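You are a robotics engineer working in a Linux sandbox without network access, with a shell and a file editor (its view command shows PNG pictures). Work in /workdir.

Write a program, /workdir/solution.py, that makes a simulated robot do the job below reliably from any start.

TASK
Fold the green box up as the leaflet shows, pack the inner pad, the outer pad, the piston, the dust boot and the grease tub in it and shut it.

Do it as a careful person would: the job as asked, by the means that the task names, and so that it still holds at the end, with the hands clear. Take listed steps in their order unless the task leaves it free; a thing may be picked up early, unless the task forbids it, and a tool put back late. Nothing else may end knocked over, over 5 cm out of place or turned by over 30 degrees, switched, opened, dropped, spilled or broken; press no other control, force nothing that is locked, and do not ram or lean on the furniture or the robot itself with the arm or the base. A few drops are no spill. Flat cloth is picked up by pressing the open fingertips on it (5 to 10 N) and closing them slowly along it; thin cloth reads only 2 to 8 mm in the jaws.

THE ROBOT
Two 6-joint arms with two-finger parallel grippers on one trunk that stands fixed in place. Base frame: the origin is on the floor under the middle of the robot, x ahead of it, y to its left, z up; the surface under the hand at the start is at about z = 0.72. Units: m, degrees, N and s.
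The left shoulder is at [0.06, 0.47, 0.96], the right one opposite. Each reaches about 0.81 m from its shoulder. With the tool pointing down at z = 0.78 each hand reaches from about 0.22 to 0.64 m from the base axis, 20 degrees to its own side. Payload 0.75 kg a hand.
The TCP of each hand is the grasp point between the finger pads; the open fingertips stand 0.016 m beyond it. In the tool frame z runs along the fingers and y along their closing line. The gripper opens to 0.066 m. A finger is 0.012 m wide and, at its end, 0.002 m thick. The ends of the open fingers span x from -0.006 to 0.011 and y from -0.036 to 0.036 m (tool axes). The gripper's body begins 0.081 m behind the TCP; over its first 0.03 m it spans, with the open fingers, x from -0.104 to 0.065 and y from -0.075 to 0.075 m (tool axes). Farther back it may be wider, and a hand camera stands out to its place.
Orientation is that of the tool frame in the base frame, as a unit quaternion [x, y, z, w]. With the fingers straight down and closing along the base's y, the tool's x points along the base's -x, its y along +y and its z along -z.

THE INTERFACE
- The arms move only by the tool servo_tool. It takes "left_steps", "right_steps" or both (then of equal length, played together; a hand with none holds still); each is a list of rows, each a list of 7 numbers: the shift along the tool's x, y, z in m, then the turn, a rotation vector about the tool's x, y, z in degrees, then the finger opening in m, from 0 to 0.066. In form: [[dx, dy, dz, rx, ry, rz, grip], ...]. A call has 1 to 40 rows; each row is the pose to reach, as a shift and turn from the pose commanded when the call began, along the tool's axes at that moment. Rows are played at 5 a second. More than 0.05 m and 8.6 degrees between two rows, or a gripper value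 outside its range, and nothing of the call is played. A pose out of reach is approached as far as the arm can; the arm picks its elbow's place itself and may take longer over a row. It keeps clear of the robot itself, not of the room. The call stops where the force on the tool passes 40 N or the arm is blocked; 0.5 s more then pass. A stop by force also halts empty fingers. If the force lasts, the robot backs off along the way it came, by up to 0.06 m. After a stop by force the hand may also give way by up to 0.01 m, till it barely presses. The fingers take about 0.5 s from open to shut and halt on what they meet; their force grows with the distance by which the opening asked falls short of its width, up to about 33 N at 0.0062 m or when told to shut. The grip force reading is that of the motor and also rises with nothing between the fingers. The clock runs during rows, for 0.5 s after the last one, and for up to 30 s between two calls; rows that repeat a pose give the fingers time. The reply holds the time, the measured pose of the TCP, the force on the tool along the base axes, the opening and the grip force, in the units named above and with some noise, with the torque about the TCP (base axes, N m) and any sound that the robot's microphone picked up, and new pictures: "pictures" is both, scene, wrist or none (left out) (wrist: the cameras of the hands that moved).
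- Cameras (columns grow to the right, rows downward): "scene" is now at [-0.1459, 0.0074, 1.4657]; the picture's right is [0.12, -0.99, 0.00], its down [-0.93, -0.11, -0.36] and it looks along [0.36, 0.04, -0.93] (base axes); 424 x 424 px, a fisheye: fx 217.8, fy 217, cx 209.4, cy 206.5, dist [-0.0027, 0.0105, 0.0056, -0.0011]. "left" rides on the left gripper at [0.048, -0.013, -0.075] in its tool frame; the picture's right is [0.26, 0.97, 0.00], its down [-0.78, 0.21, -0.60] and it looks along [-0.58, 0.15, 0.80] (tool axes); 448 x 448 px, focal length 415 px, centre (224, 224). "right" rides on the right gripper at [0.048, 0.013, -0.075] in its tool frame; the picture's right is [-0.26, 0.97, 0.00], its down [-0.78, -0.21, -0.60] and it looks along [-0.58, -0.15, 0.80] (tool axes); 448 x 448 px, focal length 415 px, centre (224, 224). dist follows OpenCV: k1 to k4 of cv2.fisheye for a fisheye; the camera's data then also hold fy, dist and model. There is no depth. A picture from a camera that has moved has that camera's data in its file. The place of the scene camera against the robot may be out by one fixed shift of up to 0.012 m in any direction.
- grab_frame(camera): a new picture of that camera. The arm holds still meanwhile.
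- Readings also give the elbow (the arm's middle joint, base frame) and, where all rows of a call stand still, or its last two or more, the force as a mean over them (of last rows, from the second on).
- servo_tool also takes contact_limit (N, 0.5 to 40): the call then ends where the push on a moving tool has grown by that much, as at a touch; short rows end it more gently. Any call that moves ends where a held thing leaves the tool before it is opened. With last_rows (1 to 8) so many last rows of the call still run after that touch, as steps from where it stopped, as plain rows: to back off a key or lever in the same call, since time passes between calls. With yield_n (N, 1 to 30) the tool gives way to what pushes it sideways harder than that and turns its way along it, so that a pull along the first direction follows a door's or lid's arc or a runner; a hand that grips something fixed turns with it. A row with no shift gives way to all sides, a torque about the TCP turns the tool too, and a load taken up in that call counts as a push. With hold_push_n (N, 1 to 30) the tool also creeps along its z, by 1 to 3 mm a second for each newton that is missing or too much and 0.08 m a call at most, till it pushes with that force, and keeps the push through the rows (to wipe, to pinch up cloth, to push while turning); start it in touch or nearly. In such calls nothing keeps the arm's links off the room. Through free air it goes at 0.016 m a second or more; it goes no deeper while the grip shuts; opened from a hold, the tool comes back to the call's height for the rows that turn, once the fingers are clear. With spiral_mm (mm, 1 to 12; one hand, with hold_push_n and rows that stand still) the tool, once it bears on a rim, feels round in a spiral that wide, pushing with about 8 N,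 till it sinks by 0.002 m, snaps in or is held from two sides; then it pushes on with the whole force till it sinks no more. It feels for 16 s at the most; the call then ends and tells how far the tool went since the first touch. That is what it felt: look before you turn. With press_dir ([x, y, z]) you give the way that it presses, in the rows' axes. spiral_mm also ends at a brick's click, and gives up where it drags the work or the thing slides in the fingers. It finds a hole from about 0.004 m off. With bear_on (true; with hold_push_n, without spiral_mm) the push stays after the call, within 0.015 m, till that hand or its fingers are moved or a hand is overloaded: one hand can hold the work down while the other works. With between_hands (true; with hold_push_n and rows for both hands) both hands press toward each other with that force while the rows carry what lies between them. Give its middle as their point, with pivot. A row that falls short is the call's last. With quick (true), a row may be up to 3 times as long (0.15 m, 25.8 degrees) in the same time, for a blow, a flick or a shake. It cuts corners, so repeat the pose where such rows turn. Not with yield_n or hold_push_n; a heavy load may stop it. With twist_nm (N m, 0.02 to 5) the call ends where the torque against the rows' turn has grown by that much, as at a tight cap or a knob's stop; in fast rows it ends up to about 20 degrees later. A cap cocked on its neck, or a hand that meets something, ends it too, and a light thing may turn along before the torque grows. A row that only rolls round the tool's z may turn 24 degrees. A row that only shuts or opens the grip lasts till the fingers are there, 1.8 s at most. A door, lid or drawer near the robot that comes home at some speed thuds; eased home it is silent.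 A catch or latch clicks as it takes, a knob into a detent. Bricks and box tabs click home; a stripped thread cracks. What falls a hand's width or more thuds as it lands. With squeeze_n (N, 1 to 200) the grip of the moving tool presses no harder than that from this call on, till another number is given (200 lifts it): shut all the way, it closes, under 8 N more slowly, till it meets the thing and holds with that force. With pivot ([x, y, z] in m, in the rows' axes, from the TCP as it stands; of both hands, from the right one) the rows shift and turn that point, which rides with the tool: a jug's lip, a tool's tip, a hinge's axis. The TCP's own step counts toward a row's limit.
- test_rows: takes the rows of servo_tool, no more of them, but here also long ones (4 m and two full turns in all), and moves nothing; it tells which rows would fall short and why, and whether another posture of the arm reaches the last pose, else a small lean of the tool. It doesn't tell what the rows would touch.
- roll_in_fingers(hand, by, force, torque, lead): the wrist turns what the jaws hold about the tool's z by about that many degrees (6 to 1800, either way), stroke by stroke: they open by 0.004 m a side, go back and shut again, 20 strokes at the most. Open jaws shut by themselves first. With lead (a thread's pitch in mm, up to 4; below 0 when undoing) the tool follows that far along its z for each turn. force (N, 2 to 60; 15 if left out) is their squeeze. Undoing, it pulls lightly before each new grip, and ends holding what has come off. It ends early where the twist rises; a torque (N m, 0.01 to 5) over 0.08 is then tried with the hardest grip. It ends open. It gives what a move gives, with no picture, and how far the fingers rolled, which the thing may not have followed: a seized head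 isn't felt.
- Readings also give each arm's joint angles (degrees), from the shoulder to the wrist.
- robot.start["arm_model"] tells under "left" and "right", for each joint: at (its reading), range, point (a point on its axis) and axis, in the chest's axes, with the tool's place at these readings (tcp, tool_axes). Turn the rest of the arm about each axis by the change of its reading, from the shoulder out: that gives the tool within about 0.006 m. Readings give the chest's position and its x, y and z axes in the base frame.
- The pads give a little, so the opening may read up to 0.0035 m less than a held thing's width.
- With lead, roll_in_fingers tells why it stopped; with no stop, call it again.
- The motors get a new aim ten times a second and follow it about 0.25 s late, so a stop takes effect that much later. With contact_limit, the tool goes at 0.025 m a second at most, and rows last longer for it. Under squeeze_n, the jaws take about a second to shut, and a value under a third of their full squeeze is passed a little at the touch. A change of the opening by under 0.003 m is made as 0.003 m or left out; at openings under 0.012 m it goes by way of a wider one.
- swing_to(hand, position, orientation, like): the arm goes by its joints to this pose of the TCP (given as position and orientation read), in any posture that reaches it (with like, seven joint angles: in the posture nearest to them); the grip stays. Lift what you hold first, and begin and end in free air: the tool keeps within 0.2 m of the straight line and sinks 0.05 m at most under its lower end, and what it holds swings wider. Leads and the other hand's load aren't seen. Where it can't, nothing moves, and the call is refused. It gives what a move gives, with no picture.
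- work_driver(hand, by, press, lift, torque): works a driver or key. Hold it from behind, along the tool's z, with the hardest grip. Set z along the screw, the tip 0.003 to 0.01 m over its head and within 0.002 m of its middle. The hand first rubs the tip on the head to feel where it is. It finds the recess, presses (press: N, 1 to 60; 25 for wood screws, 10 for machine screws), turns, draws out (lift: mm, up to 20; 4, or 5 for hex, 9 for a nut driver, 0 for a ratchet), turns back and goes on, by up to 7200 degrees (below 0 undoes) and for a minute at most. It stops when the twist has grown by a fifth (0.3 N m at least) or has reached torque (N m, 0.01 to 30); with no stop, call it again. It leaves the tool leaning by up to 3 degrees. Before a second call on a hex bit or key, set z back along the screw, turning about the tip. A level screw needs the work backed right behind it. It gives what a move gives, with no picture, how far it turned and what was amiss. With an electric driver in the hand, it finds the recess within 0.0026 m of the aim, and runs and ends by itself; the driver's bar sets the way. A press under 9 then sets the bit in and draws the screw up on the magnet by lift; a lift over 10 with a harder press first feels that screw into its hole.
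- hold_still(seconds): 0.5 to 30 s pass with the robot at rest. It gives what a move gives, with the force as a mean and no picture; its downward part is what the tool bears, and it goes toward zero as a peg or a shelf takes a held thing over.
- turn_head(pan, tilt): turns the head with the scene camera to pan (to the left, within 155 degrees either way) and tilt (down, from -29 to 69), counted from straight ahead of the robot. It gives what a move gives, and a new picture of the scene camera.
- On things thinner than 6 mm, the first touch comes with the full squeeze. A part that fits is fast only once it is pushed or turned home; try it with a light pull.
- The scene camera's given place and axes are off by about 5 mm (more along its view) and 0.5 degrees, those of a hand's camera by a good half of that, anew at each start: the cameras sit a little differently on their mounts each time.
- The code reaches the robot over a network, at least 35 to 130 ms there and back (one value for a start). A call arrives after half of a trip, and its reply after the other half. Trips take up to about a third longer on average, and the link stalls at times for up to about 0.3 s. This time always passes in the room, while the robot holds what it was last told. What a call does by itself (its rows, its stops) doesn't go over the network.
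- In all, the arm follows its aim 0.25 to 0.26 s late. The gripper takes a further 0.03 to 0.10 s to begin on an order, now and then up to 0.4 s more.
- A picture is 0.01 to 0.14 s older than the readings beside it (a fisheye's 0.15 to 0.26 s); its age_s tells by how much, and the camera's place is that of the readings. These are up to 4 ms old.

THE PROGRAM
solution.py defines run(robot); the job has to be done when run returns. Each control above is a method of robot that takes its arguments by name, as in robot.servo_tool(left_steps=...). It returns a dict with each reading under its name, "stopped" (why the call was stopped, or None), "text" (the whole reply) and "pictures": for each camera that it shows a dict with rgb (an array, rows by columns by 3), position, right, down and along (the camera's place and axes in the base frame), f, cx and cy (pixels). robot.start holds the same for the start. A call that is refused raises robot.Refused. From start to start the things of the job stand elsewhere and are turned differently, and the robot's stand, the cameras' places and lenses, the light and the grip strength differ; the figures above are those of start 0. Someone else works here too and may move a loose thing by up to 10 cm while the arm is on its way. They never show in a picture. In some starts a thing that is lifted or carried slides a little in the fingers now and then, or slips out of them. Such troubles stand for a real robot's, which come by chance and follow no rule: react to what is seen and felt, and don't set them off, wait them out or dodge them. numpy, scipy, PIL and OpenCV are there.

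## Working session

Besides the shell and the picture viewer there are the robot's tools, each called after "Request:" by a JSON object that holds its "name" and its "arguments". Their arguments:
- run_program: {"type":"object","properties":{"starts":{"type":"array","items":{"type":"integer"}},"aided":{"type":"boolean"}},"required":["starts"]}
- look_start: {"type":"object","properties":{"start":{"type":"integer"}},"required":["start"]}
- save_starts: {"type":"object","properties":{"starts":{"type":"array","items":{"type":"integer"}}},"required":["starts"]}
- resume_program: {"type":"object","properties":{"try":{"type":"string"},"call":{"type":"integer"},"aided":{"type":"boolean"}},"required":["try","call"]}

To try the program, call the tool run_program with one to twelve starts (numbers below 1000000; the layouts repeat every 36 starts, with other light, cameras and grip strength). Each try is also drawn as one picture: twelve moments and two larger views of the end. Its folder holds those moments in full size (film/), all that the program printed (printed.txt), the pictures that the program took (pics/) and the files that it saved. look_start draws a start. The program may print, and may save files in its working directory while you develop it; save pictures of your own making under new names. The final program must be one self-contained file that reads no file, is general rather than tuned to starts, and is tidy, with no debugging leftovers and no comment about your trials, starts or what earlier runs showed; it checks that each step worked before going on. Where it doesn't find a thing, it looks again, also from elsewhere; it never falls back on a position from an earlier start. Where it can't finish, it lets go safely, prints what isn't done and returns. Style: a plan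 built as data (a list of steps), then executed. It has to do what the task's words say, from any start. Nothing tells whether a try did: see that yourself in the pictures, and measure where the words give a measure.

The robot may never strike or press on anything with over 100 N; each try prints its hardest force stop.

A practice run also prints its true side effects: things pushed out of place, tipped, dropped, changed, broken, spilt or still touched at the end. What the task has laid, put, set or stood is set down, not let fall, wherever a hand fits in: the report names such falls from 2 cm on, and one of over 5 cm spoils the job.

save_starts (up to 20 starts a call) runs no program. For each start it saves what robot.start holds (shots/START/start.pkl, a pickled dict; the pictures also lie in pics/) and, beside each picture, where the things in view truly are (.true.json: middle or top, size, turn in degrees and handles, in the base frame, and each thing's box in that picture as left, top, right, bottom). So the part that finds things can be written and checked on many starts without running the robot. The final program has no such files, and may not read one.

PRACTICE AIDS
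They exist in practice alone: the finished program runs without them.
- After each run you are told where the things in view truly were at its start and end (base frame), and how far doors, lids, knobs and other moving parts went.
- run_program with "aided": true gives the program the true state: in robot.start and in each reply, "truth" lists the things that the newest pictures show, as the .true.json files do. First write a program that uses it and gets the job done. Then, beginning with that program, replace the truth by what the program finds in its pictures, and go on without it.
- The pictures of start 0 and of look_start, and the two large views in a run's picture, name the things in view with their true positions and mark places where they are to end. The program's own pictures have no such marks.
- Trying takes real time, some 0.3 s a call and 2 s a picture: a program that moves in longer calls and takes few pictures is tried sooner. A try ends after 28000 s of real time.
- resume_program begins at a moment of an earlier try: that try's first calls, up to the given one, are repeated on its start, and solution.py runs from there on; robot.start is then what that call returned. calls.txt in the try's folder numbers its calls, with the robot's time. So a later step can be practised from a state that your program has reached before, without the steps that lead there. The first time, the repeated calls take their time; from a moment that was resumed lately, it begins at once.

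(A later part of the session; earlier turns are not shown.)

```bash
cd /workdir; cat src/q_parts.py src/h_survey.py src/e_parts.py
```

```text
# ---------------------------------------------------------------- moving the parts
# A grasp is the tool's pose in the part's axes. The part is set down level, so it leans there as it did when it was picked up.

def grasps(part):
    """The ways to take a part across its width, each with a cost."""
    for yaw in range(0, 360, 15):
        askew = 0 if part.round else abs(wrap(2 * yaw) / 2)
        for lean in (0, 10, -10, 20, -20, 28, -28, 35, -35, 41, -41) if askew < 20 else ():
            for tilt in (0, 6, -6):
                R = turn(EZ, yaw) @ turn(EX, tilt) @ turn(EY, lean)
                height = max(.003, part.height - .017) + .005 * abs(R[2, 0]) + .02 * abs(R[2, 1])
                middle = vec(0, 0, .65 * part.height) - R[:, 2] * (.65 * part.height - height) / R[2, 2]
                yield abs(lean) / 15 + abs(tilt) / 4 + askew / 5, tool_pose(middle, -R[:, 2], R[:, 1])


def pick_stroke(part, pose, grasp):
    """From where the camera sees the part between the open fingers, down round it, and up with it."""
    down, opening = pose @ grasp, min(WIDE, 2 * part.half[1] + .018)
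    return [Way(down @ frame(p=(.025, 0, -.055)), WIDE), Way(raised(down, .03), opening), Way(down, opening, step=.008), Way(raised(down, .045), 0., step=.015, width=2 * part.half[1])]


def put_stroke(part, pose, grasp, over):
    down, width = pose @ grasp, 2 * part.half[1]
    return [Way(raised(down, height), 0., step=step, width=width + more) for height, step, more in ((over, .025, 0), (.015, .015, 0), (0, .004, .005))]


def choose_move(room, name, places, over):
    """The hand, the grasp and the place with which a part is best moved. places gives the poses that it may have, each with a cost."""
    part, start, best = PARTS[name], room.parts[name], (np.inf, None)
    options = sorted(grasps(part), key=lambda option: option[0])
    for hand in HANDS:
        room.park(hand)
    for hand in sorted(HANDS, key=lambda hand: np.linalg.norm(SHOULDER[hand] - start[:3, 3])):
        picks = [(cost + room.choose(hand, [(0, pick_stroke(part, start, grasp))], (name,), room=.008)[0], grasp) for cost, grasp in options if cost < best[0]]
        for cost, grasp in sorted(picks, key=lambda pick: pick[0])[:12]:
            if cost < best[0]:
                room.load[hand] = part.balls(inv(grasp))
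                more, stroke = room.choose(hand, [(extra, put_stroke(part, pose, grasp, over)) for extra, pose in places(hand, grasp) if cost + extra < best[0]], (name,), room=.006)
                room.load[hand] = NO_LOAD
                if cost + more < best[0]:
                    best = (cost + more, hand, grasp, stroke[-1].pose @ inv(grasp))
    if best[1] is None:
        raise Trouble(f'no hand can move the {name}')
    print(name, best[1], 'cost %.2f' % best[0], 'z', (start @ best[2])[:3, 2].round(2), start[:2, 3].round(3), '->', best[3][:2, 3].round(3), round(yaw_of(best[3])))  # DEV
    return best[1:]


def find_again(room, name):
    """Looks for a part that is not where it was, first round that place and then over the whole bench."""
    place = room.parts[name][:2, 3]
    hand = min(HANDS, key=lambda hand: np.linalg.norm(SHOULDER[hand][:2] - place))
    nearby = [(hand, (*(place + share * (SHOULDER[hand][:2] - place)), height), place) for share, height in ((.2, 1.), (.05, 1.06))]
    for hand, eye, target in [*nearby, *OVERVIEW, *FURTHER_VIEWS]:
        view = look_at(room, hand, vec(*eye), vec(*target, TABLE))
        pose, score = PARTS[name].find(view, target, .2) if view else (None, 0)
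        if score > SURE:
            room.parts[name] = pose
            return
    raise Trouble(f'the {name} is not in sight')


def holds(room, hand, part):
    return room.rig.arm[hand].width > (.4 if part.tone == 'dark' and part.round else .8) * 2 * part.half[1]


def pick(room, hand, name, grasp):
    """Takes a part up. Gives the grasp that it then has."""
    rig, part, known = room.rig, PARTS[name], room.parts[name]
    room.travel(hand, pick_stroke(part, known, grasp)[0].pose, WIDE)
    pose, score = part.find(rig.look(hand), known[:2, 3], .025, known[2, 3])
    print('look', name, round(score, 2), pose is not None and ((pose - known)[:2, 3] * 1000).round(1))  # DEV
    if score < .5 or not part.round and abs(wrap(2 * (yaw_of(pose) - yaw_of(known)))) > 20:
        find_again(room, name)
        raise Trouble(f'the {name} had been moved')
    if part.round or abs(wrap(yaw_of(pose) - yaw_of(known))) > 90:
        pose = pose @ frame(turn(EZ, yaw_of(known) - yaw_of(pose) if part.round else 180))
    room.parts[name] = pose
    _, near, down, up = pick_stroke(part, pose, grasp)
    rig.follow(hand, [near])
    rig.settle(hand)
    if not rig.follow(hand, [down]):
        raise Trouble(f'the fingers do not get round the {name}')
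    rig.settle(hand, .0015, 2)
    rig.follow(hand, [Way(down.pose, 0., wait=6)], squeeze_n=part.squeeze)
    sync(rig, room, 'grip', hand)  # DEV
    rig.carrying, room.load[hand] = True, part.balls(inv(grasp))
    del room.parts[name]
    lifted = rig.follow(hand, [up])
    sync(rig, room, 'up', hand)  # DEV
    return lifted and holds(room, hand, part)


def move_part(room, name, places, over):
    """Moves a part to the best of some places, and sees that it is there."""
    rig, part = room.rig, PARTS[name]
    hand, grasp, goal = choose_move(room, name, places, over)
    arm = rig.arm[hand]
    above, *down = put_stroke(part, goal, grasp, over)
    try:
        if not pick(room, hand, name, grasp):
            raise Trouble(f'the {name} slipped from the fingers')
        room.travel(hand, above.pose)
        rig.settle(hand, .002, 2)
        if not holds(room, hand, part):
            raise Trouble(f'the {name} slipped from the fingers')
        rig.follow(hand, down[:1])
        rig.settle(hand, .0015, 2)
        rig.follow(hand, [Way(down[1].pose, 0., -3 * EZ, down[1].step, wait=2)])
        sync(rig, room, 'down', hand)  # DEV
    finally:
        if rig.carrying:
            below = (arm.pose @ inv(grasp))[:2, 3]
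            room.parts[name] = frame(goal[:3, :3], (*below, goal[2, 3]))
            rig.carrying, room.load[hand] = False, NO_LOAD
    opening = max(arm.width + .006, 2 * part.half[1] + .005)
    rig.follow(hand, [Way(arm.aim, opening, wait=3), Way(raised(arm.aim, .02), opening, step=.008), Way(above.pose, opening)], squeeze_n=200)
    view = look_from(room, hand, [(k, raised(down[1].pose @ frame(p=(.025, 0, -.055)), over + .02 * k)) for k in range(3)])
    pose, score = part.find(view, goal[:2, 3], .025, goal[2, 3]) if view else (None, 0)
    print('put', name, round(score, 2), pose is not None and (((pose - goal)[:2, 3] * 1000).round(1), round(wrap(yaw_of(pose) - yaw_of(goal)))))  # DEV
    if score > .5:
        room.parts[name] = pose
    else:
        find_again(room, name)


def work_area(room):
    """How far each place of the bench is from where the box, or a finger beside it, will be."""
    poses = [room.box] + [stage_pose(stage) for stage in STAGES]
    solids = [block(stage_pose('front'), (-.06, -.22, 0), (.06, 0, CARD))]
    for A, B, stage in zip(poses, poses[1:], STAGES):
        frames = panel_frames(dict.fromkeys(STAGES[stage][1], 90))
        for s in np.linspace(0, 1, 7):
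            solids += [block(blend(A, B, s) @ frames[name], (*outline.min(0), 0), (*outline.max(0), CARD)) for name, (_, _, _, outline) in PANELS.items()]
    return distances(room.bench.places.reshape(-1, 3), solids).reshape(room.bench.top.shape)


def set_aside(room, name):
    """Moves a part out of the way of the folding, if it lies in that."""
    part, bench, clear = PARTS[name], room.bench, work_area(room)
    rim = np.array(part.layers[0][0]) / 1000

    def least(field, spots, yaw):
        points = spots[..., None, :2] + rim @ turn(EZ, yaw)[:2, :2].T
        return sample(field.astype(np.float32), (points - bench.CORNER[:2])[..., ::-1] / bench.CELL).min(-1)

    def in_the_way():
        return least(clear, room.parts[name][:3, 3], yaw_of(room.parts[name])) < .022

    others = distances(bench.places.reshape(-1, 3), [PARTS[other].solid(pose) for other, pose in room.parts.items() if other != name])
    bare = ndimage.distance_transform_edt(bench.bare & (bench.places[..., 0] > .2)) * bench.CELL
    free = np.min([clear - .014, others.reshape(clear.shape) - .004, bare], 0)
    spots = bench.places[::2, ::2][free[::2, ::2] > .03]
    yaws = range(0, 360, 30 if part.round else 15)
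    spare = np.array([least(free, spots, yaw) for yaw in yaws])

    def places(hand, grasp):
        reach = np.linalg.norm((spots - SHOULDER[hand])[:, :2], axis=1)
        costs = 2 * np.linalg.norm(spots - room.parts[name][:3, 3], axis=1) + 15 * np.maximum(0, reach - .53) + 50 * np.maximum(0, .028 - spare)
        costs[spare < .016] = np.inf
        return [(costs[j, k], frame(turn(EZ, yaws[j]), spots[k])) for j in range(len(yaws)) for k in np.argsort(costs[j])[:150:5]]

    if in_the_way():
        move_part(room, name, places, .045)
        if in_the_way():
            raise Trouble(f'the {name} is still in the way')


def in_tray(room, name):
    x, y, z = apply(inv(room.box), PARTS[name].balls(room.parts[name])[:, :3]).T
    return np.abs(x).max() < .087 and -.054 < y.min() and y.max() < .064


def pack(room, name, slot):
    """Sets a part down in the tray, at about a place of its floor."""
    def places(hand, grasp):
        return [(np.hypot(dx, dy) * 150, room.box @ frame(turn(EZ, yaw), (slot[0] + dx, slot[1] + dy, CARD)))
                for dx in (0, -.004, .004, -.008, .008) for dy in (0, -.004, .004, -.008, .008) for yaw in range(0, 360, 15 if PARTS[name].round else 180)]

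    if not in_tray(room, name):
        confirm(room)
        move_part(room, name, places, .065)
        if not in_tray(room, name):
            raise Trouble(f'the {name} does not lie clear of the walls')




# ---------------------------------------------------------------- looking round

# Camera places for the calibration, in the blank's axes: the eye, the point looked at, and the wrist's roll.
CALIBRATION = {'left': (((-.06, .16, .27), (0, .1, 0), -70), ((0, .1, .3), (0, 0, 0), 0), ((-.05, .12, .28), (0, .05, 0), 80)),
               'right': (((-.02, -.2, .26), (0, -.03, 0), -60), ((-.14, -.2, .22), (0, -.03, 0), 0), ((-.1, -.16, .27), (0, 0, 0), 70))}
# Views of the bench, in the robot's axes: the hand, the eye, and the place looked at.
OVERVIEW = (('right', (.4, -.1, 1.1), (.33, -.1)), ('right', (.36, -.2, 1.1), (.53, -.1)), ('right', (.42, -.32, 1.1), (.36, -.38)),
            ('right', (.42, -.58, 1.), (.44, -.22)), ('left', (.4, .2, 1.1), (.55, .08)), ('left', (.38, .08, 1.), (.4, -.3)))
FURTHER_VIEWS = [('left' if y > .02 else 'right', (min(x, .4), y + (.1 if y > .02 else -.1), 1.08), (x, y))
                 for y in (-.15, .05, -.35, .25, .45, -.55) for x in (.28, .45, .62)]
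SURE = .68


def camera_poses(hand, eye, target, step=30):
    """Tool poses that put a hand's camera at a place, looking at a point."""
    z = unit(np.asarray(target) - eye)
    for roll in range(0, 360, step):
        y = turn(z, roll) @ unit(np.cross(z, (.3, .5, .81)))
        yield frame(np.array([np.cross(y, z), y, z]).T, eye) @ inv(CAMERA[hand])


def look_from(room, hand, options):
    """A picture from the best of some poses, each given with a cost; None if the hand gets to none of them."""
    stroke = room.choose(hand, [(cost, [Way(pose, WIDE)]) for cost, pose in options], None, room=.025)[1]
    if stroke is None:
        return None
    try:
        room.travel(hand, stroke[0].pose, WIDE)
    except Trouble:
        return None
    return room.rig.look(hand)


def look_at(room, hand, eye, target, roll=0):
    """A picture of a point from about a place, with the wrist rolled about so far."""
    arm, options = room.rig.arm[hand], []
    if room.rig.arm[OTHER[hand]].aim[1, 3] * SIDE[hand] > -.3:
        room.park(OTHER[hand])
    for back in (0, .2, .4):
        for pose in camera_poses(hand, eye + back * (SHOULDER[hand] + (.25, 0, .15) - eye), target, 12):
            q = arm.joints(pose)
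            if slack(q) > 4 and q[4] > 12:
                options.append((5 * back + abs(q[5] - roll) / 60 + abs(q[3]) / 120, pose))
    return look_from(room, hand, options)


def blank_from_head(rig):
    """A picture by the head in which the flat blank shows well, and the blank's pose in it."""
    for pan, tilt in ((10, 58), (35, 55), (-20, 55)):
        rig.take(rig.robot.turn_head(pan=pan, tilt=tilt))
        scene = View(rig.reply['pictures']['scene'])
        pose, match = find_box(scene)
        if match > .4:
            return scene, Fit(scene, pose, box_spread=(.02, 5), camera_spread=(1e-4, .01)).pose
    raise Trouble('the blank is not in sight')


def get_bearings(room):
    """Finds the blank, and calibrates both arms on it. Does that again if the blank was moved meanwhile."""
    rig = room.rig
    for hand in HANDS:
        rig.swing(hand, PARK[hand])
    scene, pose = blank_from_head(rig)
    for _ in range(3):
        room.box, room.bench, views = pose, Bench([scene], blank_solids(pose)), []
        for hand in HANDS:
            views += [look_at(room, hand, apply(pose, eye), apply(pose, target), roll) for eye, target, roll in CALIBRATION[hand]]
            room.park(hand)
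        before, (scene, pose) = pose, blank_from_head(rig)
        if np.abs(apply(inv(before) @ pose, PANELS['lid'][1]) - PANELS['lid'][1]).max() < .004:
            room.box, used = calibrate(rig, list(filter(None, views)), scene, pose)
            if min(used.values()) > 1:
                room.views = [scene, *filter(None, views)]
                return
            scene, pose = blank_from_head(rig)
    raise Trouble('the arms could not be calibrated on the blank')


def survey(room):
    """Finds the parts, and maps the rest of the bench."""
    views, found = room.views, {name: (None, 0.) for name in PARTS}
    for k, (hand, eye, target) in enumerate([*OVERVIEW, *FURTHER_VIEWS]):
        if k >= len(OVERVIEW) and min(score for _, score in found.values()) > SURE:
            break
        view = look_at(room, hand, vec(*eye), vec(*target, TABLE))
        if view:
            views.append(view)
            for name, part in PARTS.items():
                found[name] = max(found[name], part.find(view, target, .26), key=lambda pair: pair[1])
    print('parts', {n: (p is not None and p[:2, 3].round(3).tolist(), round(float(s), 2)) for n, (p, s) in found.items()}, len(views))  # DEV
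    missing = [name for name, (_, score) in found.items() if score < SURE]
    if missing:
        raise Trouble('not in sight: ' + ', '.join(missing))
    room.parts = {name: pose for name, (pose, _) in found.items()}
    room.bench = Bench(views, blank_solids(room.box) + [PARTS[name].solid(pose) for name, pose in room.parts.items()])
    for hand in HANDS:
        room.park(hand)
# ---------------------------------------------------------------- finding the parts
# A part is an upright solid of one tone. Its pose is the one at which that tone ends just where its outline should be seen.

def ramp(x, zero, one):
    return np.clip((x - zero) / (one - zero), 0, 1)


def tones(view):
    """For each pixel, from 0 to 1, how far it has each of the tones that tell the things on the bench apart."""
    if not hasattr(view, 'tones'):
        r, g, b = cv2.split(cv2.GaussianBlur(view.rgb, (0, 0), .7) + 4)
        warm, yellow = np.log(r / g), np.log(g / b)
        grey = ramp(np.abs(warm + yellow), .42, .2) * ramp(np.abs(warm), .3, .18)
        view.tones = {'red': ramp(warm, .35, .6) * ramp(yellow, .45, .25),
                      'orange': np.maximum(ramp(warm, .3, .48) * ramp(yellow, .45, .65), ramp(r, 215, 245) * ramp(warm, .15, .22)),
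                      'dark': np.maximum(ramp(np.abs(warm + yellow), .5, .3) * ramp(np.abs(warm), .3, .2) * ramp(view.light, 150, 110), ramp(view.light / (cv2.dilate(view.light, np.ones((5, 5))) + 1), .7, .5) * ramp(view.light, 80, 50)),
                      'grey': grey,
                      'blue': ramp(warm, -.05, -.12) * ramp(yellow, -.08, -.16),
                      'yellow': ramp(warm, -.05, .05) * ramp(warm, .46, .38) * ramp(yellow, .56, .66),
                      'wood': ramp(warm, .1, .16) * ramp(warm, .46, .38) * ramp(yellow, .17, .25) * ramp(yellow, .66, .56) * ramp(view.light, 12, 20)}
    return view.tones


def disc(radius):
    return np.array([(np.cos(a), np.sin(a)) for a in np.radians(np.arange(0, 360, 15))]) * radius


class Part:
    """A loose part. Its layers of the one tone are each an outline, a hole and two depths under its top, in millimetres."""

    def __init__(self, name, height, tone, squeeze, *layers):
        self.name, self.height, self.tone, self.squeeze, self.layers = name, height, tone, squeeze, layers
        self.half = np.max(layers[0][0], 0) / 1000
        self.round = np.ptp(self.half) < .002

    def solid(self, pose):
        return block(pose, (*-self.half, 0), (*self.half, self.height), self.half[1] * (1 if self.round else .7))

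    def balls(self, pose, radius=.007):
        """Balls that fill the part's rim, each as its middle and its radius."""
        rim = np.array(self.layers[0][0])[::2] / 1000
        rim *= 1 - radius / np.linalg.norm(rim, axis=1, keepdims=True)
        return np.array([(*apply(pose, (x, y, z)), radius) for x, y in rim for z in (radius, self.height - radius)])

    def shadow(self, toward, yaw, cell, size):
        """A mask of the part as it shows in the plane of its top, from a camera that lies this far to the side for each unit of height."""
        mask = np.zeros((2 * size + 1,) * 2, np.uint8)
        for outline, hole, start, end in self.layers:
            for depth in np.linspace(start, end, 2 + int((end - start) * np.linalg.norm(toward))):
                shapes = [(np.array(shape) @ turn(EZ, yaw)[:2, :2].T + toward * depth) / 1000 for shape in (outline, hole) if shape is not None]
                cv2.fillPoly(mask, [np.round((shape / cell + size) * 16).astype(np.int32) for shape in shapes], 1, shift=4)
        return mask

    def guesses(self, view, top, middle, reach, cell=.003):
        """The few places and turns at which a rough pattern of the part fits a picture best."""
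        grid = np.arange(-reach - .06, reach + .06, cell)
        x, y = np.meshgrid(middle[0] + grid, middle[1] + grid)
        P = apply(inv(view.pose), np.stack([x, y, np.full(x.shape, top - self.layers[-1][3] / 2000)], -1))
        uv = view.pixels(P)
        known = view.inside(uv, 0) & (P[..., 2] > .02) & (sample(view.hidden, uv) < .5)
        tone, fits = (sample(tones(view)[self.tone], uv) * known).astype(np.float32), []
        yaws = [0] if self.round else range(0, 180, 15)
        for yaw in yaws:
            inside = self.shadow(np.zeros(2), yaw, cell, 20)
            wide, wider = (cv2.dilate(cv2.morphologyEx(inside, cv2.MORPH_CLOSE, np.ones((13, 13))), cv2.getStructuringElement(cv2.MORPH_ELLIPSE, (k, k))) for k in (3, 7))
            fits.append(cv2.filter2D(tone, -1, inside / inside.sum() - (wider - wide) / (wider - wide).sum()))
        best, which = np.max(fits, 0), np.argmax(fits, 0)
        peaks = np.argwhere((best == cv2.dilate(best, np.ones((7, 7)))) & (best > .15) & (np.hypot(x - middle[0], y - middle[1]) < reach))
        peaks = sorted(map(tuple, peaks), key=lambda k: -best[k])[:4]
        return [vec(x[k], y[k], yaws[which[k]] + flip) for k in peaks for flip in ([0] if self.round else (0, 180))]

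    def refine(self, view, top, pose, scales):
        """Shifts and turns a pose (x, y, yaw) until the tone ends most sharply at the part's outline. Gives it with that sharpness."""
        cell, size = .0005, 180
        mask = self.shadow((view.pose[:2, 3] - pose[:2]) / (view.pose[2, 3] - top), pose[2], cell, size)
        rim = np.vstack([c[::8, 0] for c in cv2.findContours(mask, cv2.RETR_LIST, cv2.CHAIN_APPROX_NONE)[0] if len(c) > 60])
        soft = cv2.GaussianBlur(mask.astype(np.float32), (0, 0), 3)
        normal = -np.stack([slope[rim[:, 1], rim[:, 0]] for slope in np.gradient(soft)[::-1]], 1)
        normal /= np.linalg.norm(normal, axis=1, keepdims=True) + 1e-9
        probes, yaw = (rim - size) * cell + normal * vec(-.003, -.0014, .0008, .003)[:, None, None], pose[2]
        steps = np.array([(i, j, k) for i in (0, -1, 1) for j in (0, -1, 1) for k in ([0] if self.round else (0, -1, 1))]) * vec(.001, .001, 1.5)
        for scale in scales:
            poses = pose + scale * steps
            uv = view.project(np.array([apply(frame(turn(EZ, a - yaw), (x, y, top)), np.pad(probes, ((0, 0), (0, 0), (0, 1)))) for x, y, a in poses]))
            seen = (view.inside(uv, 0) & (sample(view.hidden, uv) < .5)).all(1)
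            sharp = np.tensordot(sample(tones(view)[self.tone], uv), (.5, .5, -.5, -.5), (1, 0))
            score = (sharp * seen).sum(1) / np.maximum(seen.sum(1), .75 * len(rim))
            pose = poses[score.argmax()]
        return score.max(), pose

    def find(self, view, middle, reach, level=TABLE):
        """The part's pose within reach of a place, and how well it matches (0 to 1)."""
        top = level + self.height
        rough = [self.refine(view, top, guess, (3, 3, 3, 2, 1)) for guess in self.guesses(view, top, middle, reach)]
        if not rough:
            return None, 0.
        score, (x, y, yaw) = self.refine(view, top, max(rough, key=lambda pair: pair[0])[1], (1, 1, .4, .4))
        return frame(turn(EZ, yaw), (x, y, level)), score


PLATE = _both([(32, -21), (36, -5.5), (44, -5.5), (44, 4), (39, 4), (37.5, 7), (23, 18.3), (8, 20.8)])
LINING = _both([(27.5, -17), (32, 4), (20, 14), (8, 16.5)])
PARTS = {part.name: part for part in (
    Part('inner pad', .016, 'red', 22, (PLATE, None, 0, 5)),
    Part('outer pad', .016, 'dark', 22, (PLATE, None, 0, 5), (LINING, None, 5, 16)),
    Part('piston', .026, 'grey', 15, (disc(17), None, 0, 1)),
    Part('dust boot', .016, 'dark', 5, (disc(21.5), disc(16), 3, 13), (disc(19), disc(16), 0, 16)),
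    Part('grease tub', .024, 'orange', 8, (disc(18), None, 0, 5)))}
```

```bash
cd /workdir; for s in 3 10; do echo "### $s"; awk '/^== 7/,/^== 9/' runs/069_start$s/printed.txt | cut -c1-190 | grep -v '^head\|^slide\|^pair' ; awk '/^== 16/,/^== 19/' runs/069_start$s/printed.txt | cut -c1-190| grep -v '^head\|^slide\|^pair'; done
```

```text
### 3
== 7 fold the right side up | call 79 t 131
box right [ 0.  0. -1.] cost 0.32 slack 14 gap 21 q [  51.   49.   61.   -1.   73. -141.]
box left [ 0.  0. -1.] cost 0.00 slack 23 gap 79 q [24. 32. 95.  2. 54. -2.]
93  fit 157 0.87 moved 9 -4 -1.3 err 4 3 0.4  | 
box right [ 0.  0. -1.] cost 0.00 slack 18 gap 79 q [54. 45. 69. -0. 69. -3.]
box left [ 0.  0. -1.] cost 0.00 slack 23 gap 79 q [ 30.  20. 116.   2.  44.   0.]
105  fit 154 0.87 moved 5 -1 -0.6 err 4 3 0.4  | 
floor right [ 0.    0.41 -0.91] cost 0.03 slack 19 gap 52 q [58. 43. 76. 18. 44. 45.]
111  fit 147 0.85 moved -0 1 0.2 err 4 3 0.6 sideR -0(0) | 
sideR left [-0.02  0.   -1.  ] cost 0.03 slack 17 gap 17 q [ 36.  46.  68.   2.  68. -54.]
117 work       tip 107 49 15.0 miss -5.7 -0.8 -2.7 F 8 -9 4 w 48.2 g 0 |  | 360 107 721 y-1 t0
120  fit 185 0.85 moved 1 2 0.1 err 5 5 0.7 sideR 0(0) | 
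sideR left [ 0.  0. -1.] cost 0.03 slack 18 gap 18 q [ 36.  45.  69.   2.  66. -53.]
126 work       tip 110 50 15.4 miss -2.4 0.3 -2.8 F 11 -9 2 w 46.9 g 0 |  | 361 108 721 y-1 t0
129  fit 179 0.84 moved 0 0 0.0 err 5 5 0.7 sideR 1(0) | 
sideR left [-0.04  0.   -1.  ] cost 0.03 slack 16 gap 19 q [ 36.  47.  66.   3.  69. -55.]
133 work       tip 110 52 14.7 miss -3.7 1.6 -2.2 F 9 -8 2 w 47.9 g 0 | sideR 3.5 | 359 109 721 y0 t0
136  fit 184 0.86 moved -1 1 0.8 err 5 5 0.6 sideR 4(4) | 
sideR left [-0.09 -0.   -1.  ] cost 0.03 slack 15 gap 24 q [ 35.  50.  64.   5.  71. -55.]
142 work       tip 41 48 24.3 miss 5.1 -1.5 5.2 F 7 -2 13 w 66.0 g 0 | bearR -3.1 fearR -3.2 sideR 136.5 | 355 112 721 y2 t0
148 held       tip 36 48 18.6 miss 0.4 -1.8 -0.5 F 12 -7 14 w 66.0 g 0 | bearR -44.0 fearR -44.1 sideR 150.9 | 355 113 721 y2 t0
151  fit 69 0.96 moved -4 3 2.5 err 6 4 0.3 sideR 90(88) fearR 16(-18)? bearR 0(-18)? | 
== 8 fold the left side up | call 155 t 272
box right [ 0.  0. -1.] cost 0.00 slack 16 gap 69 q [54. 47. 65. -0. 71.  2.]
box left [ 0.  0. -1.] cost 0.00 slack 21 gap 74 q [ 31.  17. 122.   2.  42.  -1.]
166  fit 147 0.97 moved -1 2 0.7 err 4 4 0.6 fearR -18(-99) bearR -49(-18)? | 
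floor right [-0.01  0.52 -0.86] cost 0.11 slack 14 gap 39 q [44. 48. 68. 32. 48. 22.]
173  fit 116 0.91 moved -1 0 -0.2 err 4 4 0.3 sideL -0(0) bearR -60(-99)? | 
sideL left [ 0.02  0.   -1.  ] cost 0.02 slack 20 gap 16 q [ 58.  29. 100.   0.  50. -30.]
179 work       tip -110 53 15.9 miss 3.1 3.0 -1.8 F -15 9 17 w 48.5 g 0 | sideL 0.9 sideR 87.5 | 412 58 721 y0 t0
182  fit 152 0.89 moved 0 -0 0.0 err 4 4 0.3 sideL 2(2) bearR -60(-99)? | 
sideL left [ 0.  0. -1.] cost 0.00 slack 20 gap 15 q [ 57.  29. 100.   2.  51. -32.]
188 work       tip -107 51 15.3 miss 6.4 1.2 -2.4 F -10 4 13 w 45.9 g 0 |  | 412 58 721 y0 t0
191  fit 156 0.91 moved 0 -0 0.0 err 3 3 0.3 sideL 2(1) bearR -60(-99)? | 
sideL left [ 0.04  0.   -1.  ] cost 0.00 slack 22 gap 18 q [ 58.  29. 101.  -1.  49. -29.]
197 work       tip -113 53 17.2 miss 0.4 2.5 0.6 F -17 16 23 w 57.1 g 8 | sideL 39.4 | 412 58 721 y0 t0
200  fit 143 0.92 moved 0 0 0.0 err 4 4 0.2 sideL 14(14) bearR -60(-99)? | 
sideL left [ 0.09  0.   -1.  ] cost 0.00 slack 29 gap 15 q [ 59.  30. 103.  -4.  46. -25.]
205 work       tip -37 52 26.1 miss -0.6 1.7 7.0 F -14 15 19 w 66.0 g 0 | bearL -15.4 fearL -15.4 sideL 143.1 | 416 58 721 y-1 t0
211 held       tip -32 52 19.2 miss 3.7 2.0 0.1 F -3 2 11 w 66.0 g 0 | bearL -67.0 fearL -67.1 sideL 157.3 | 416 58 721 y-1 t0
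214  fit 211 0.93 moved 5 -2 -1.1 err 5 3 0.3 sideL 92(92) fearL -34(-35) bearL -37(-35) bearR -60(-99)? | 
== 9 fold the left back ear in | call 218 t 379
== 16 fold the left lid wing up | call 390 t 754
box right [ 0.12  0.17 -0.98] cost 1.61 slack 14 gap 18 q [63. 49. 63. -2. 60.  6.]
box left [ 0.  0. -1.] cost 0.00 slack 20 gap 36 q [ 40.  18. 119.   2.  43.  -4.]
401  fit 151 0.93 moved -6 14 -0.1 err 4 3 0.7  | 
box right [ 0.  0. -1.] cost 1.20 slack 22 gap 29 q [48. 41. 77. -0. 65. -2.]
box left [ 0.  0. -1.] cost 0.03 slack 21 gap 44 q [48. 39. 80.  2. 61. 45.]
413  fit 123 0.84 moved 3 -0 -0.3 err 6 3 0.4  | 
lid right [ 0.    0.62 -0.79] cost 1.01 slack 9 gap 18 q [50. 52. 64. 38. 42. 24.]
419  fit 110 0.91 moved -0 1 0.1 err 5 4 0.4 wingL 0(1) | bearL 94(89)
wingL left [ 0.02 -0.   -1.  ] cost 1.09 slack 27 gap 10 q [ 56.  25. 107.   1.  47. 147.]
426 work       tip -103 226 14.6 miss -0.8 0.5 -0.5 F -16 8 19 w 54.1 g 8 | back -0.1 bearL 88.7 bearR 87.7 flap 0.6 inner 99.8 sideR 90.1 wingL 38.6 wingR 0.6 | 394 -99 722 y-1 t0
429  fit 132 0.92 moved 2 -1 0.0 err 7 4 0.4 wingL 13(14) | 
wingL left [ 0.09 -0.14 -0.99] cost 0.52 slack 17 gap 13 q [ 56.  24. 114.   3.  33. -34.]
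436 work       tip -40 226 18.3 miss -0.1 0.4 -0.2 F -8 6 7 w 66.0 g 0 | wingL 153.8 | 395 -100 722 y-1 t0
442 held       tip -40 227 17.3 miss 0.2 0.8 -1.2 F -5 3 6 w 66.0 g 0 | wingL 156.3 | 395 -100 722 y-1 t0
445  fit 172 0.82 moved -1 -2 -0.5 err 6 3 0.3 wingL 92(93) | 
== 17 fold the right lid wing up | call 449 t 874
lid right [ 0.    0.41 -0.91] cost 1.34 slack 9 gap 11 q [57. 54. 56. 16. 54. 47.]
454  fit 55 0.89 moved -0 2 0.1 err 6 5 0.2 wingR -0(0) | 
wingR left [-0.02 -0.14 -0.99] cost 1.09 slack 14 gap 16 q [ 34.  50.  61.  10.  66. 121.]
457 work       tip 98 227 14.0 miss -3.7 1.5 -1.8 F 14 -8 1 w 48.2 g 0 | wingL 92.8 wingR 0.1 | 395 -100 722 y-1 t0
460  fit 101 0.81 moved -1 1 0.2 err 4 6 0.2 wingR -0(0) | 
wingR left [-0.   -0.14 -0.99] cost 1.20 slack 13 gap 16 q [ 34.  48.  64.  10.  64. 121.]
466 work       tip 96 227 14.1 miss -4.8 1.4 -2.2 F 6 -5 2 w 45.9 g 0 |  | 395 -99 722 y0 t0
469  fit 103 0.82 moved 0 0 0.2 err 4 6 0.2 wingR -0(0) | 
wingR left [-0.04 -0.14 -0.99] cost 1.13 slack 13 gap 17 q [ 34.  50.  61.  11.  67. 121.]
475 work       tip 97 228 13.3 miss -5.2 2.4 -1.9 F 11 -8 4 w 47.5 g 0 | wingR 6.6 | 397 -98 722 y0 t0
478  fit 70 0.92 moved 1 2 0.6 err 4 6 -0.1 wingR 9(7) | 
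wingR left [-0.08 -0.28 -0.96] cost 0.81 slack 15 gap 19 q [ 30.  50.  65.  21.  62. 114.]
483 work       tip 36 226 17.5 miss -4.1 0.0 -1.7 F 3 -3 8 w 66.0 g 0 | wingR 157.2 | 399 -96 722 y2 t0
489 held       tip 36 226 15.5 miss -3.9 -0.2 -3.7 F 3 -2 5 w 66.0 g 0 | wingR 160.5 | 399 -96 722 y2 t0
492  fit 116 0.74 moved 3 2 1.7 err 5 5 0.4 wingR 95(95) | 
== 18 fold the lid flap up | call 497 t 971
lid right [-0.01  0.41 -0.91] cost 1.61 slack 12 gap 10 q [  59.   51.   61.   16.   52. -133.]
503  fit 96 0.95 moved 1 -2 0.2 err 7 4 0.6 flap -0(1) | 
flap left [ 0.14 -0.02 -0.99] cost 1.03 slack 17 gap 16 q [37. 34. 92. -3. 48. 43.]
509 work       tip 57 268 13.2 miss -2.9 -3.5 -2.5 F -9 14 12 w 47.5 g 0 | front 89.5 wingR 95.4 | 399 -96 722 y2 t0
512  fit 112 0.91 moved -1 -1 -0.7 err 7 4 0.7 flap -0(0) | 
flap left [ 0.14  0.   -0.99] cost 1.03 slack 16 gap 16 q [37. 34. 90. -4. 50. 44.]
517 work       tip 60 266 13.2 miss 0.3 -5.1 -3.0 F -4 10 13 w 46.2 g 0 |  | 397 -97 722 y1 t0
520  fit 112 0.93 moved -1 0 -0.2 err 6 4 0.6 flap 0(0) | 
flap left [ 0.14 -0.04 -0.99] cost 1.03 slack 17 gap 17 q [37. 34. 92. -2. 47. 41.]
526 work       tip 60 272 14.6 miss -0.3 0.4 -0.5 F -8 16 19 w 55.4 g 8 | flap 38.2 | 397 -97 722 y1 t0
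529  fit 75 0.95 moved -1 1 -0.2 err 6 4 0.4 flap 14(14) | 
flap left [ 0.   -0.09 -1.  ] cost 0.02 slack 23 gap 13 q [33. 38. 87.  7. 53. 32.]
535 work       tip 60 216 29.7 miss -0.3 -4.4 2.0 F -11 12 6 w 66.0 g 1 | flap 121.3 | 393 -100 722 y-1 t0
538  fit 154 0.86 moved -5 -2 -1.5 err 5 5 0.7 flap 60(60) | wingL 97(93)
== 19 pack the inner pad | call 543 t 1058
### 10
== 7 fold the right side up | call 114 t 184
box right [ 0.  0. -1.] cost 0.20 slack 14 gap 37 q [65. 49. 61. -1. 72.  1.]
box left [ 0.  0. -1.] cost 0.00 slack 23 gap 79 q [ 22.  17. 122.  -0.  43.  -6.]
126  fit 143 0.90 moved 1 2 -1.0 err 7 1 0.0  | 
box right [ 0.  0. -1.] cost 0.00 slack 18 gap 79 q [55. 45. 70. -1. 68. -1.]
box left [ 0.  0. -1.] cost 0.00 slack 24 gap 79 q [ 31.  18. 119.  -0.  44.  -2.]
138  fit 152 0.90 moved 1 -2 0.4 err 7 1 0.0  | 
floor right [-0.    0.41 -0.91] cost 0.03 slack 19 gap 52 q [59. 43. 76. 18. 44. 46.]
144  fit 156 0.89 moved 1 1 0.1 err 8 1 0.1 sideR 0(0) | 
sideR left [-0.02 -0.   -1.  ] cost 0.03 slack 18 gap 18 q [ 37.  46.  69.   0.  68. -55.]
150 work       tip 106 51 14.0 miss -6.8 0.7 -3.7 F 6 -7 3 w 46.6 g 0 | sideR 1.4 | 354 108 721 y0 t0
153  fit 191 0.87 moved 0 0 0.3 err 8 1 0.3 sideR 2(1) | 
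sideR left [ 0.  0. -1.] cost 0.03 slack 19 gap 18 q [ 37.  45.  71.  -0.  66. -54.]
157 work       tip 107 51 14.2 miss -6.3 1.3 -3.5 F 6 -7 5 w 46.8 g 0 | sideR 2.3 wingR 0.6 | 354 109 721 y1 t0
160  fit 191 0.87 moved -0 1 0.2 err 8 1 0.3 sideR 3(2) | 
sideR left [-0.04 -0.   -1.  ] cost 0.03 slack 17 gap 20 q [ 36.  46.  68.   1.  69. -56.]
163 work       tip 115 55 14.2 miss 0.8 5.3 -2.0 F 16 -5 -2 w 49.3 g 5 | sideR 34.8 | 351 112 721 y2 t0
166  fit 196 0.95 moved -3 2 1.9 err 8 1 0.2 sideR 13(13) | 
sideR left [-0.09 -0.   -1.  ] cost 0.03 slack 17 gap 15 q [ 35.  47.  69.   3.  70. -55.]
169 work       tip 41 47 25.9 miss 4.5 -2.7 6.8 F 7 -2 15 w 65.9 g 0 | bearR -5.0 fearR -5.0 sideR 137.7 | 348 114 721 y4 t0
175 held       tip 34 48 16.2 miss -2.5 -2.3 -2.9 F 3 2 11 w 65.9 g 0 | bearR -72.8 fearR -72.8 sideR 159.1 | 347 114 721 y5 t0
178  fit 142 0.96 moved -3 2 1.8 err 8 -0 -0.1 sideR 93(93) fearR -38(-38) bearR -38(-38) | 
== 8 fold the left side up | call 182 t 314
box right [ 0.  0. -1.] cost 0.00 slack 17 gap 55 q [55. 47. 66. -1. 70.  3.]
box left [ 0.  0. -1.] cost 0.00 slack 22 gap 76 q [ 32.  15. 124.  -0.  42.  -2.]
193  fit 156 0.98 moved -1 2 1.4 err 7 1 0.2  | 
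box right [ 0.  0. -1.] cost 0.00 slack 18 gap 57 q [47. 45. 70. -1. 68. -1.]
box left [ 0.  0. -1.] cost 0.00 slack 33 gap 77 q [ 33.  27. 103.  -0.  52.  -1.]
202  fit 169 0.97 moved 1 -1 -0.6 err 7 1 0.0  | bearR -42(-38)
floor right [ 0.01  0.52 -0.86] cost 0.02 slack 14 gap 39 q [44. 48. 70. 31. 47. 25.]
209  fit 118 0.91 moved 0 1 0.0 err 7 2 0.0 sideL -1(0) | bearR -42(-38)
sideL left [ 0.02 -0.   -1.  ] cost 0.02 slack 20 gap 16 q [ 58.  29. 100.  -2.  52. -34.]
215 work       tip -110 51 13.7 miss 3.0 1.3 -4.0 F -12 8 12 w 46.2 g 0 | sideL 1.0 sideR 92.1 | 411 58 721 y-1 t0
218  fit 160 0.94 moved -0 -1 -0.0 err 7 1 0.1 sideL 1(1) | bearR -42(-38)
sideL left [ 0.  0. -1.] cost 0.00 slack 19 gap 15 q [ 57.  29.  99.  -0.  53. -35.]
224 work       tip -109 52 13.7 miss 4.2 2.0 -4.2 F -13 7 13 w 46.2 g 0 | sideL 0.3 | 411 58 721 y-1 t0
227  fit 162 0.96 moved 0 0 -0.0 err 7 1 0.0 sideL 0(0) | bearR -42(-38)
sideL left [ 0.04 -0.   -1.  ] cost 0.00 slack 21 gap 19 q [ 58.  29. 101.  -3.  51. -33.]
231 work       tip -113 52 15.7 miss -0.1 1.9 -1.3 F -13 8 20 w 56.5 g 8 | bearR -37.8 sideL 39.1 | 411 58 721 y-1 t0
234  fit 144 0.92 moved -0 0 -0.1 err 7 1 0.0 sideL 14(14) | bearR -42(-38)
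sideL left [ 0.09 -0.   -1.  ] cost 0.00 slack 29 gap 15 q [ 59.  30. 103.  -6.  47. -29.]
240 work       tip -35 50 26.1 miss 1.0 0.2 6.9 F -15 14 20 w 65.9 g 0 | bearL -18.1 fearL -18.1 sideL 144.0 | 414 57 721 y-2 t0
246 held       tip -31 51 19.4 miss 5.0 0.7 0.2 F -1 2 8 w 65.9 g 0 | bearL -65.6 fearL -65.6 sideL 156.6 | 414 57 721 y-2 t0
249  fit 213 0.96 moved 4 -1 -0.7 err 8 1 -0.0 sideL 92(92) fearL -36(-36) bearL -37(-36) | bearR -42(-38)
== 9 fold the left back ear in | call 253 t 439
== 16 fold the left lid wing up | call 446 t 881
box right [ 0.12  0.17 -0.98] cost 1.69 slack 14 gap 13 q [  63.   49.   62.   -2.   59. -128.]
box left [ 0.  0. -1.] cost 0.00 slack 20 gap 60 q [ 39.  19. 117.  -0.  45.  -7.]
456  fit 154 0.96 moved -9 19 0.1 err 6 1 -0.1  | 
box right [ 0.  0. -1.] cost 1.20 slack 22 gap 29 q [49. 41. 77. -1. 65.  0.]
box left [ 0.  0. -1.] cost 0.03 slack 21 gap 43 q [48. 39. 82. -0. 61. 43.]
468  fit 133 0.94 moved 4 0 0.6 err 8 0 -0.0  | 
lid right [-0.01  0.62 -0.79] cost 1.01 slack 9 gap 17 q [51. 53. 64. 37. 42. 25.]
474  fit 105 0.90 moved 1 1 0.2 err 8 1 0.1 wingL 0(1) | 
wingL left [ 0.02  0.   -1.  ] cost 2.54 slack 27 gap 6 q [ 57.  25. 107.  -2.  48. 146.]
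481 work       tip -98 228 11.9 miss 3.7 2.3 -3.3 F -12 7 14 w 48.3 g 0 | bearL 89.0 bearR 91.7 flap 0.5 | 393 -95 722 y1 t0
484  fit 147 0.98 moved 1 -0 -0.0 err 8 1 0.2 wingL 1(1) | 
wingL left [ 0.   -0.28 -0.96] cost 2.17 slack 13 gap 14 q [ 51.  20. 118.  20.  32. 123.]
490 work       tip -99 228 13.3 miss 2.0 2.0 -3.4 F -9 3 13 w 48.1 g 0 | sideL 90.9 | 394 -95 722 y1 t0
493  fit 65 0.92 moved -0 1 -0.0 err 8 1 0.1 wingL -1(1) | 
wingL left [ 0.04 -0.14 -0.99] cost 1.96 slack 18 gap 10 q [ 55.  22. 114.   4.  37. 140.]
498 work       tip -103 227 13.5 miss -0.9 1.1 -1.7 F -12 6 16 w 54.8 g 8 | wingL 39.0 | 394 -94 722 y1 t0
501  fit 140 0.95 moved -0 -1 -0.1 err 8 1 0.1 wingL 14(14) | 
wingL left [ 0.09 -0.14 -0.99] cost 1.06 slack 17 gap 11 q [ 56.  24. 114.   0.  34. -36.]
507 work       tip -38 225 20.1 miss 1.7 -0.8 1.5 F -8 7 10 w 65.7 g 0 | wingL 147.9 | 395 -95 722 y0 t0
513 held       tip -37 225 18.4 miss 2.7 -0.6 -0.2 F -6 6 6 w 65.9 g 0 | sideR 90.9 wingL 151.4 | 395 -95 722 y0 t0
516  fit 189 0.91 moved 2 -1 -0.4 err 9 0 0.1 wingL 89(90) | 
== 17 fold the right lid wing up | call 520 t 1035
lid right [-0.    0.52 -0.86] cost 0.97 slack 12 gap 11 q [ 55.  51.  65.  26.  44. 128.]
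525  fit 63 0.98 moved -1 3 -0.2 err 8 3 -0.1 wingR -0(1) | 
wingR left [-0.02 -0.14 -0.99] cost 1.04 slack 14 gap 22 q [ 34.  49.  62.   8.  67. 119.]
529 work       tip 98 229 12.6 miss -3.5 3.4 -3.2 F 14 -8 1 w 46.0 g 0 | inner 99.8 wingL 89.8 wingR 8.1 | 397 -94 722 y1 t0
532  fit 68 0.93 moved 2 1 0.9 err 8 2 0.1 wingR 8(8) | 
wingR left [-0.08 -0.28 -0.96] cost 0.83 slack 15 gap 28 q [ 30.  50.  65.  18.  64. 112.]
537 work       tip 38 224 20.2 miss -2.1 -2.1 1.0 F 5 -3 7 w 65.9 g 0 | wingR 150.4 | 398 -92 722 y2 t0
543 held       tip 38 224 18.0 miss -2.3 -2.4 -1.2 F -4 2 4 w 65.7 g 0 | wingR 154.7 | 398 -92 722 y2 t0
546  fit 132 0.87 moved 2 2 0.8 err 9 2 0.2 wingR 92(92) | 
== 18 fold the lid flap up | call 551 t 1097
box right [ 0.  0. -1.] cost 1.20 slack 21 gap 29 q [47. 42. 76. -1. 65. -1.]
box left [ 0.  0. -1.] cost 0.03 slack 21 gap 45 q [48. 42. 75. -0. 64. 43.]
559  fit 194 0.91 moved 3 -2 0.7 err 9 0 0.0  | bearR 95(92)
lid right [-0.01  0.41 -0.91] cost 1.07 slack 13 gap 10 q [  59.   50.   63.   16.   50. -132.]
566  fit 101 0.96 moved -1 1 0.0 err 8 1 0.2 flap 1(0) | sideR 95(91) bearR 96(92)
flap left [ 0.14 -0.02 -0.99] cost 1.03 slack 17 gap 17 q [38. 34. 91. -6. 49. 40.]
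569 work       tip 59 273 13.9 miss -1.2 0.8 -1.4 F -11 19 18 w 56.3 g 8 | flap 38.8 wingR 91.7 | 391 -97 722 y1 t0
572  fit 119 0.98 moved 0 0 -0.0 err 8 1 0.2 flap 16(14) | bearR 96(92)
flap left [ 0.   -0.09 -1.  ] cost 0.02 slack 23 gap 16 q [34. 38. 87.  5. 54. 30.]
578 work       tip 59 215 30.4 miss -1.3 -5.8 2.7 F -11 13 6 w 65.9 g 0 | flap 123.8 | 388 -99 722 y-1 t0
581  fit 174 0.95 moved -3 -2 -1.3 err 8 2 0.3 flap 62(62) | bearR 96(92)
== 19 pack the inner pad | call 586 t 1172
```

```bash
cd /workdir; for s in 3 10 26 34; do echo "### $s"; grep '^==' runs/069_start$s/printed.txt | awk '{printf "%s:%s ", $2, $NF}'; echo; tail -1 runs/069_start$s/calls.txt | cut -c1-80; done; cat /tmp/l1.py
```

```text
### 3
0:0 1:38 2:64 3:94 4:124 5:126 6:129 7:131 8:272 9:379 10:417 11:455 12:490 13:594 14:630 15:667 16:754 17:874 18:971 19:1058 20:1136 21:1196 22:1236 23:1278 24:1315 
724 1381.2 s hold_still
### 10
0:0 1:38 2:66 3:96 4:125 5:153 6:156 7:184 8:314 9:439 10:477 11:554 12:588 13:670 14:706 15:742 16:881 17:1035 18:1097 19:1172 20:1298 21:1332 22:1379 23:1427 24:1469 
802 1530.9 s hold_still
### 26
0:0 1:38 2:67 3:95 4:122 5:125 6:161 7:196 8:424 9:531 10:597 11:639 12:672 13:760 14:804 15:842 16:945 17:1062 18:1167 19:1263 20:1333 21:1366 22:1402 23:1438 24:1480 
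783 1552.2 s hold_still
### 34
0:0 1:38 2:71 3:100 4:102 5:105 6:136 7:138 8:274 9:381 10:422 11:462 12:496 13:582 14:620 15:661 16:766 17:885 18:957 19:1028 20:1146 21:1182 22:1221 23:1260 24:1379 
757 1445.0 s hold_still
import sys; sys.path.insert(0,'/workdir')
from dev import *
def tp(run,s,h,lo,hi):
    for e in load(run,s):
        if 'reply' in e and lo<=e['n']<=hi:
            a=arm_of(e,h); B=box_of(e); T=inv(B)@a.pose; G=inv(B)@a.aim; A=truth_of(e['reply'].get('truth'))[0]
            print(e['n'],*[(apply(T,TIP+EY*k*a.width/2)*1000).round(1) for k in (-1,1)],'rot',np.degrees(G[:3,:3]@rotvec(G[:3,:3].T@T[:3,:3])).round(1),'F',(B[:3,:3].T@a.force).round(),'g',e['reply'][h+'_grasp_force'],'w',round(a.width*1000,1),round(a.grip*1000,1),{k:A[k] for k in sys.argv[6:] if k in A})
tp(int(sys.argv[1]),sys.argv[2],sys.argv[3],int(sys.argv[4]),int(sys.argv[5]))
```

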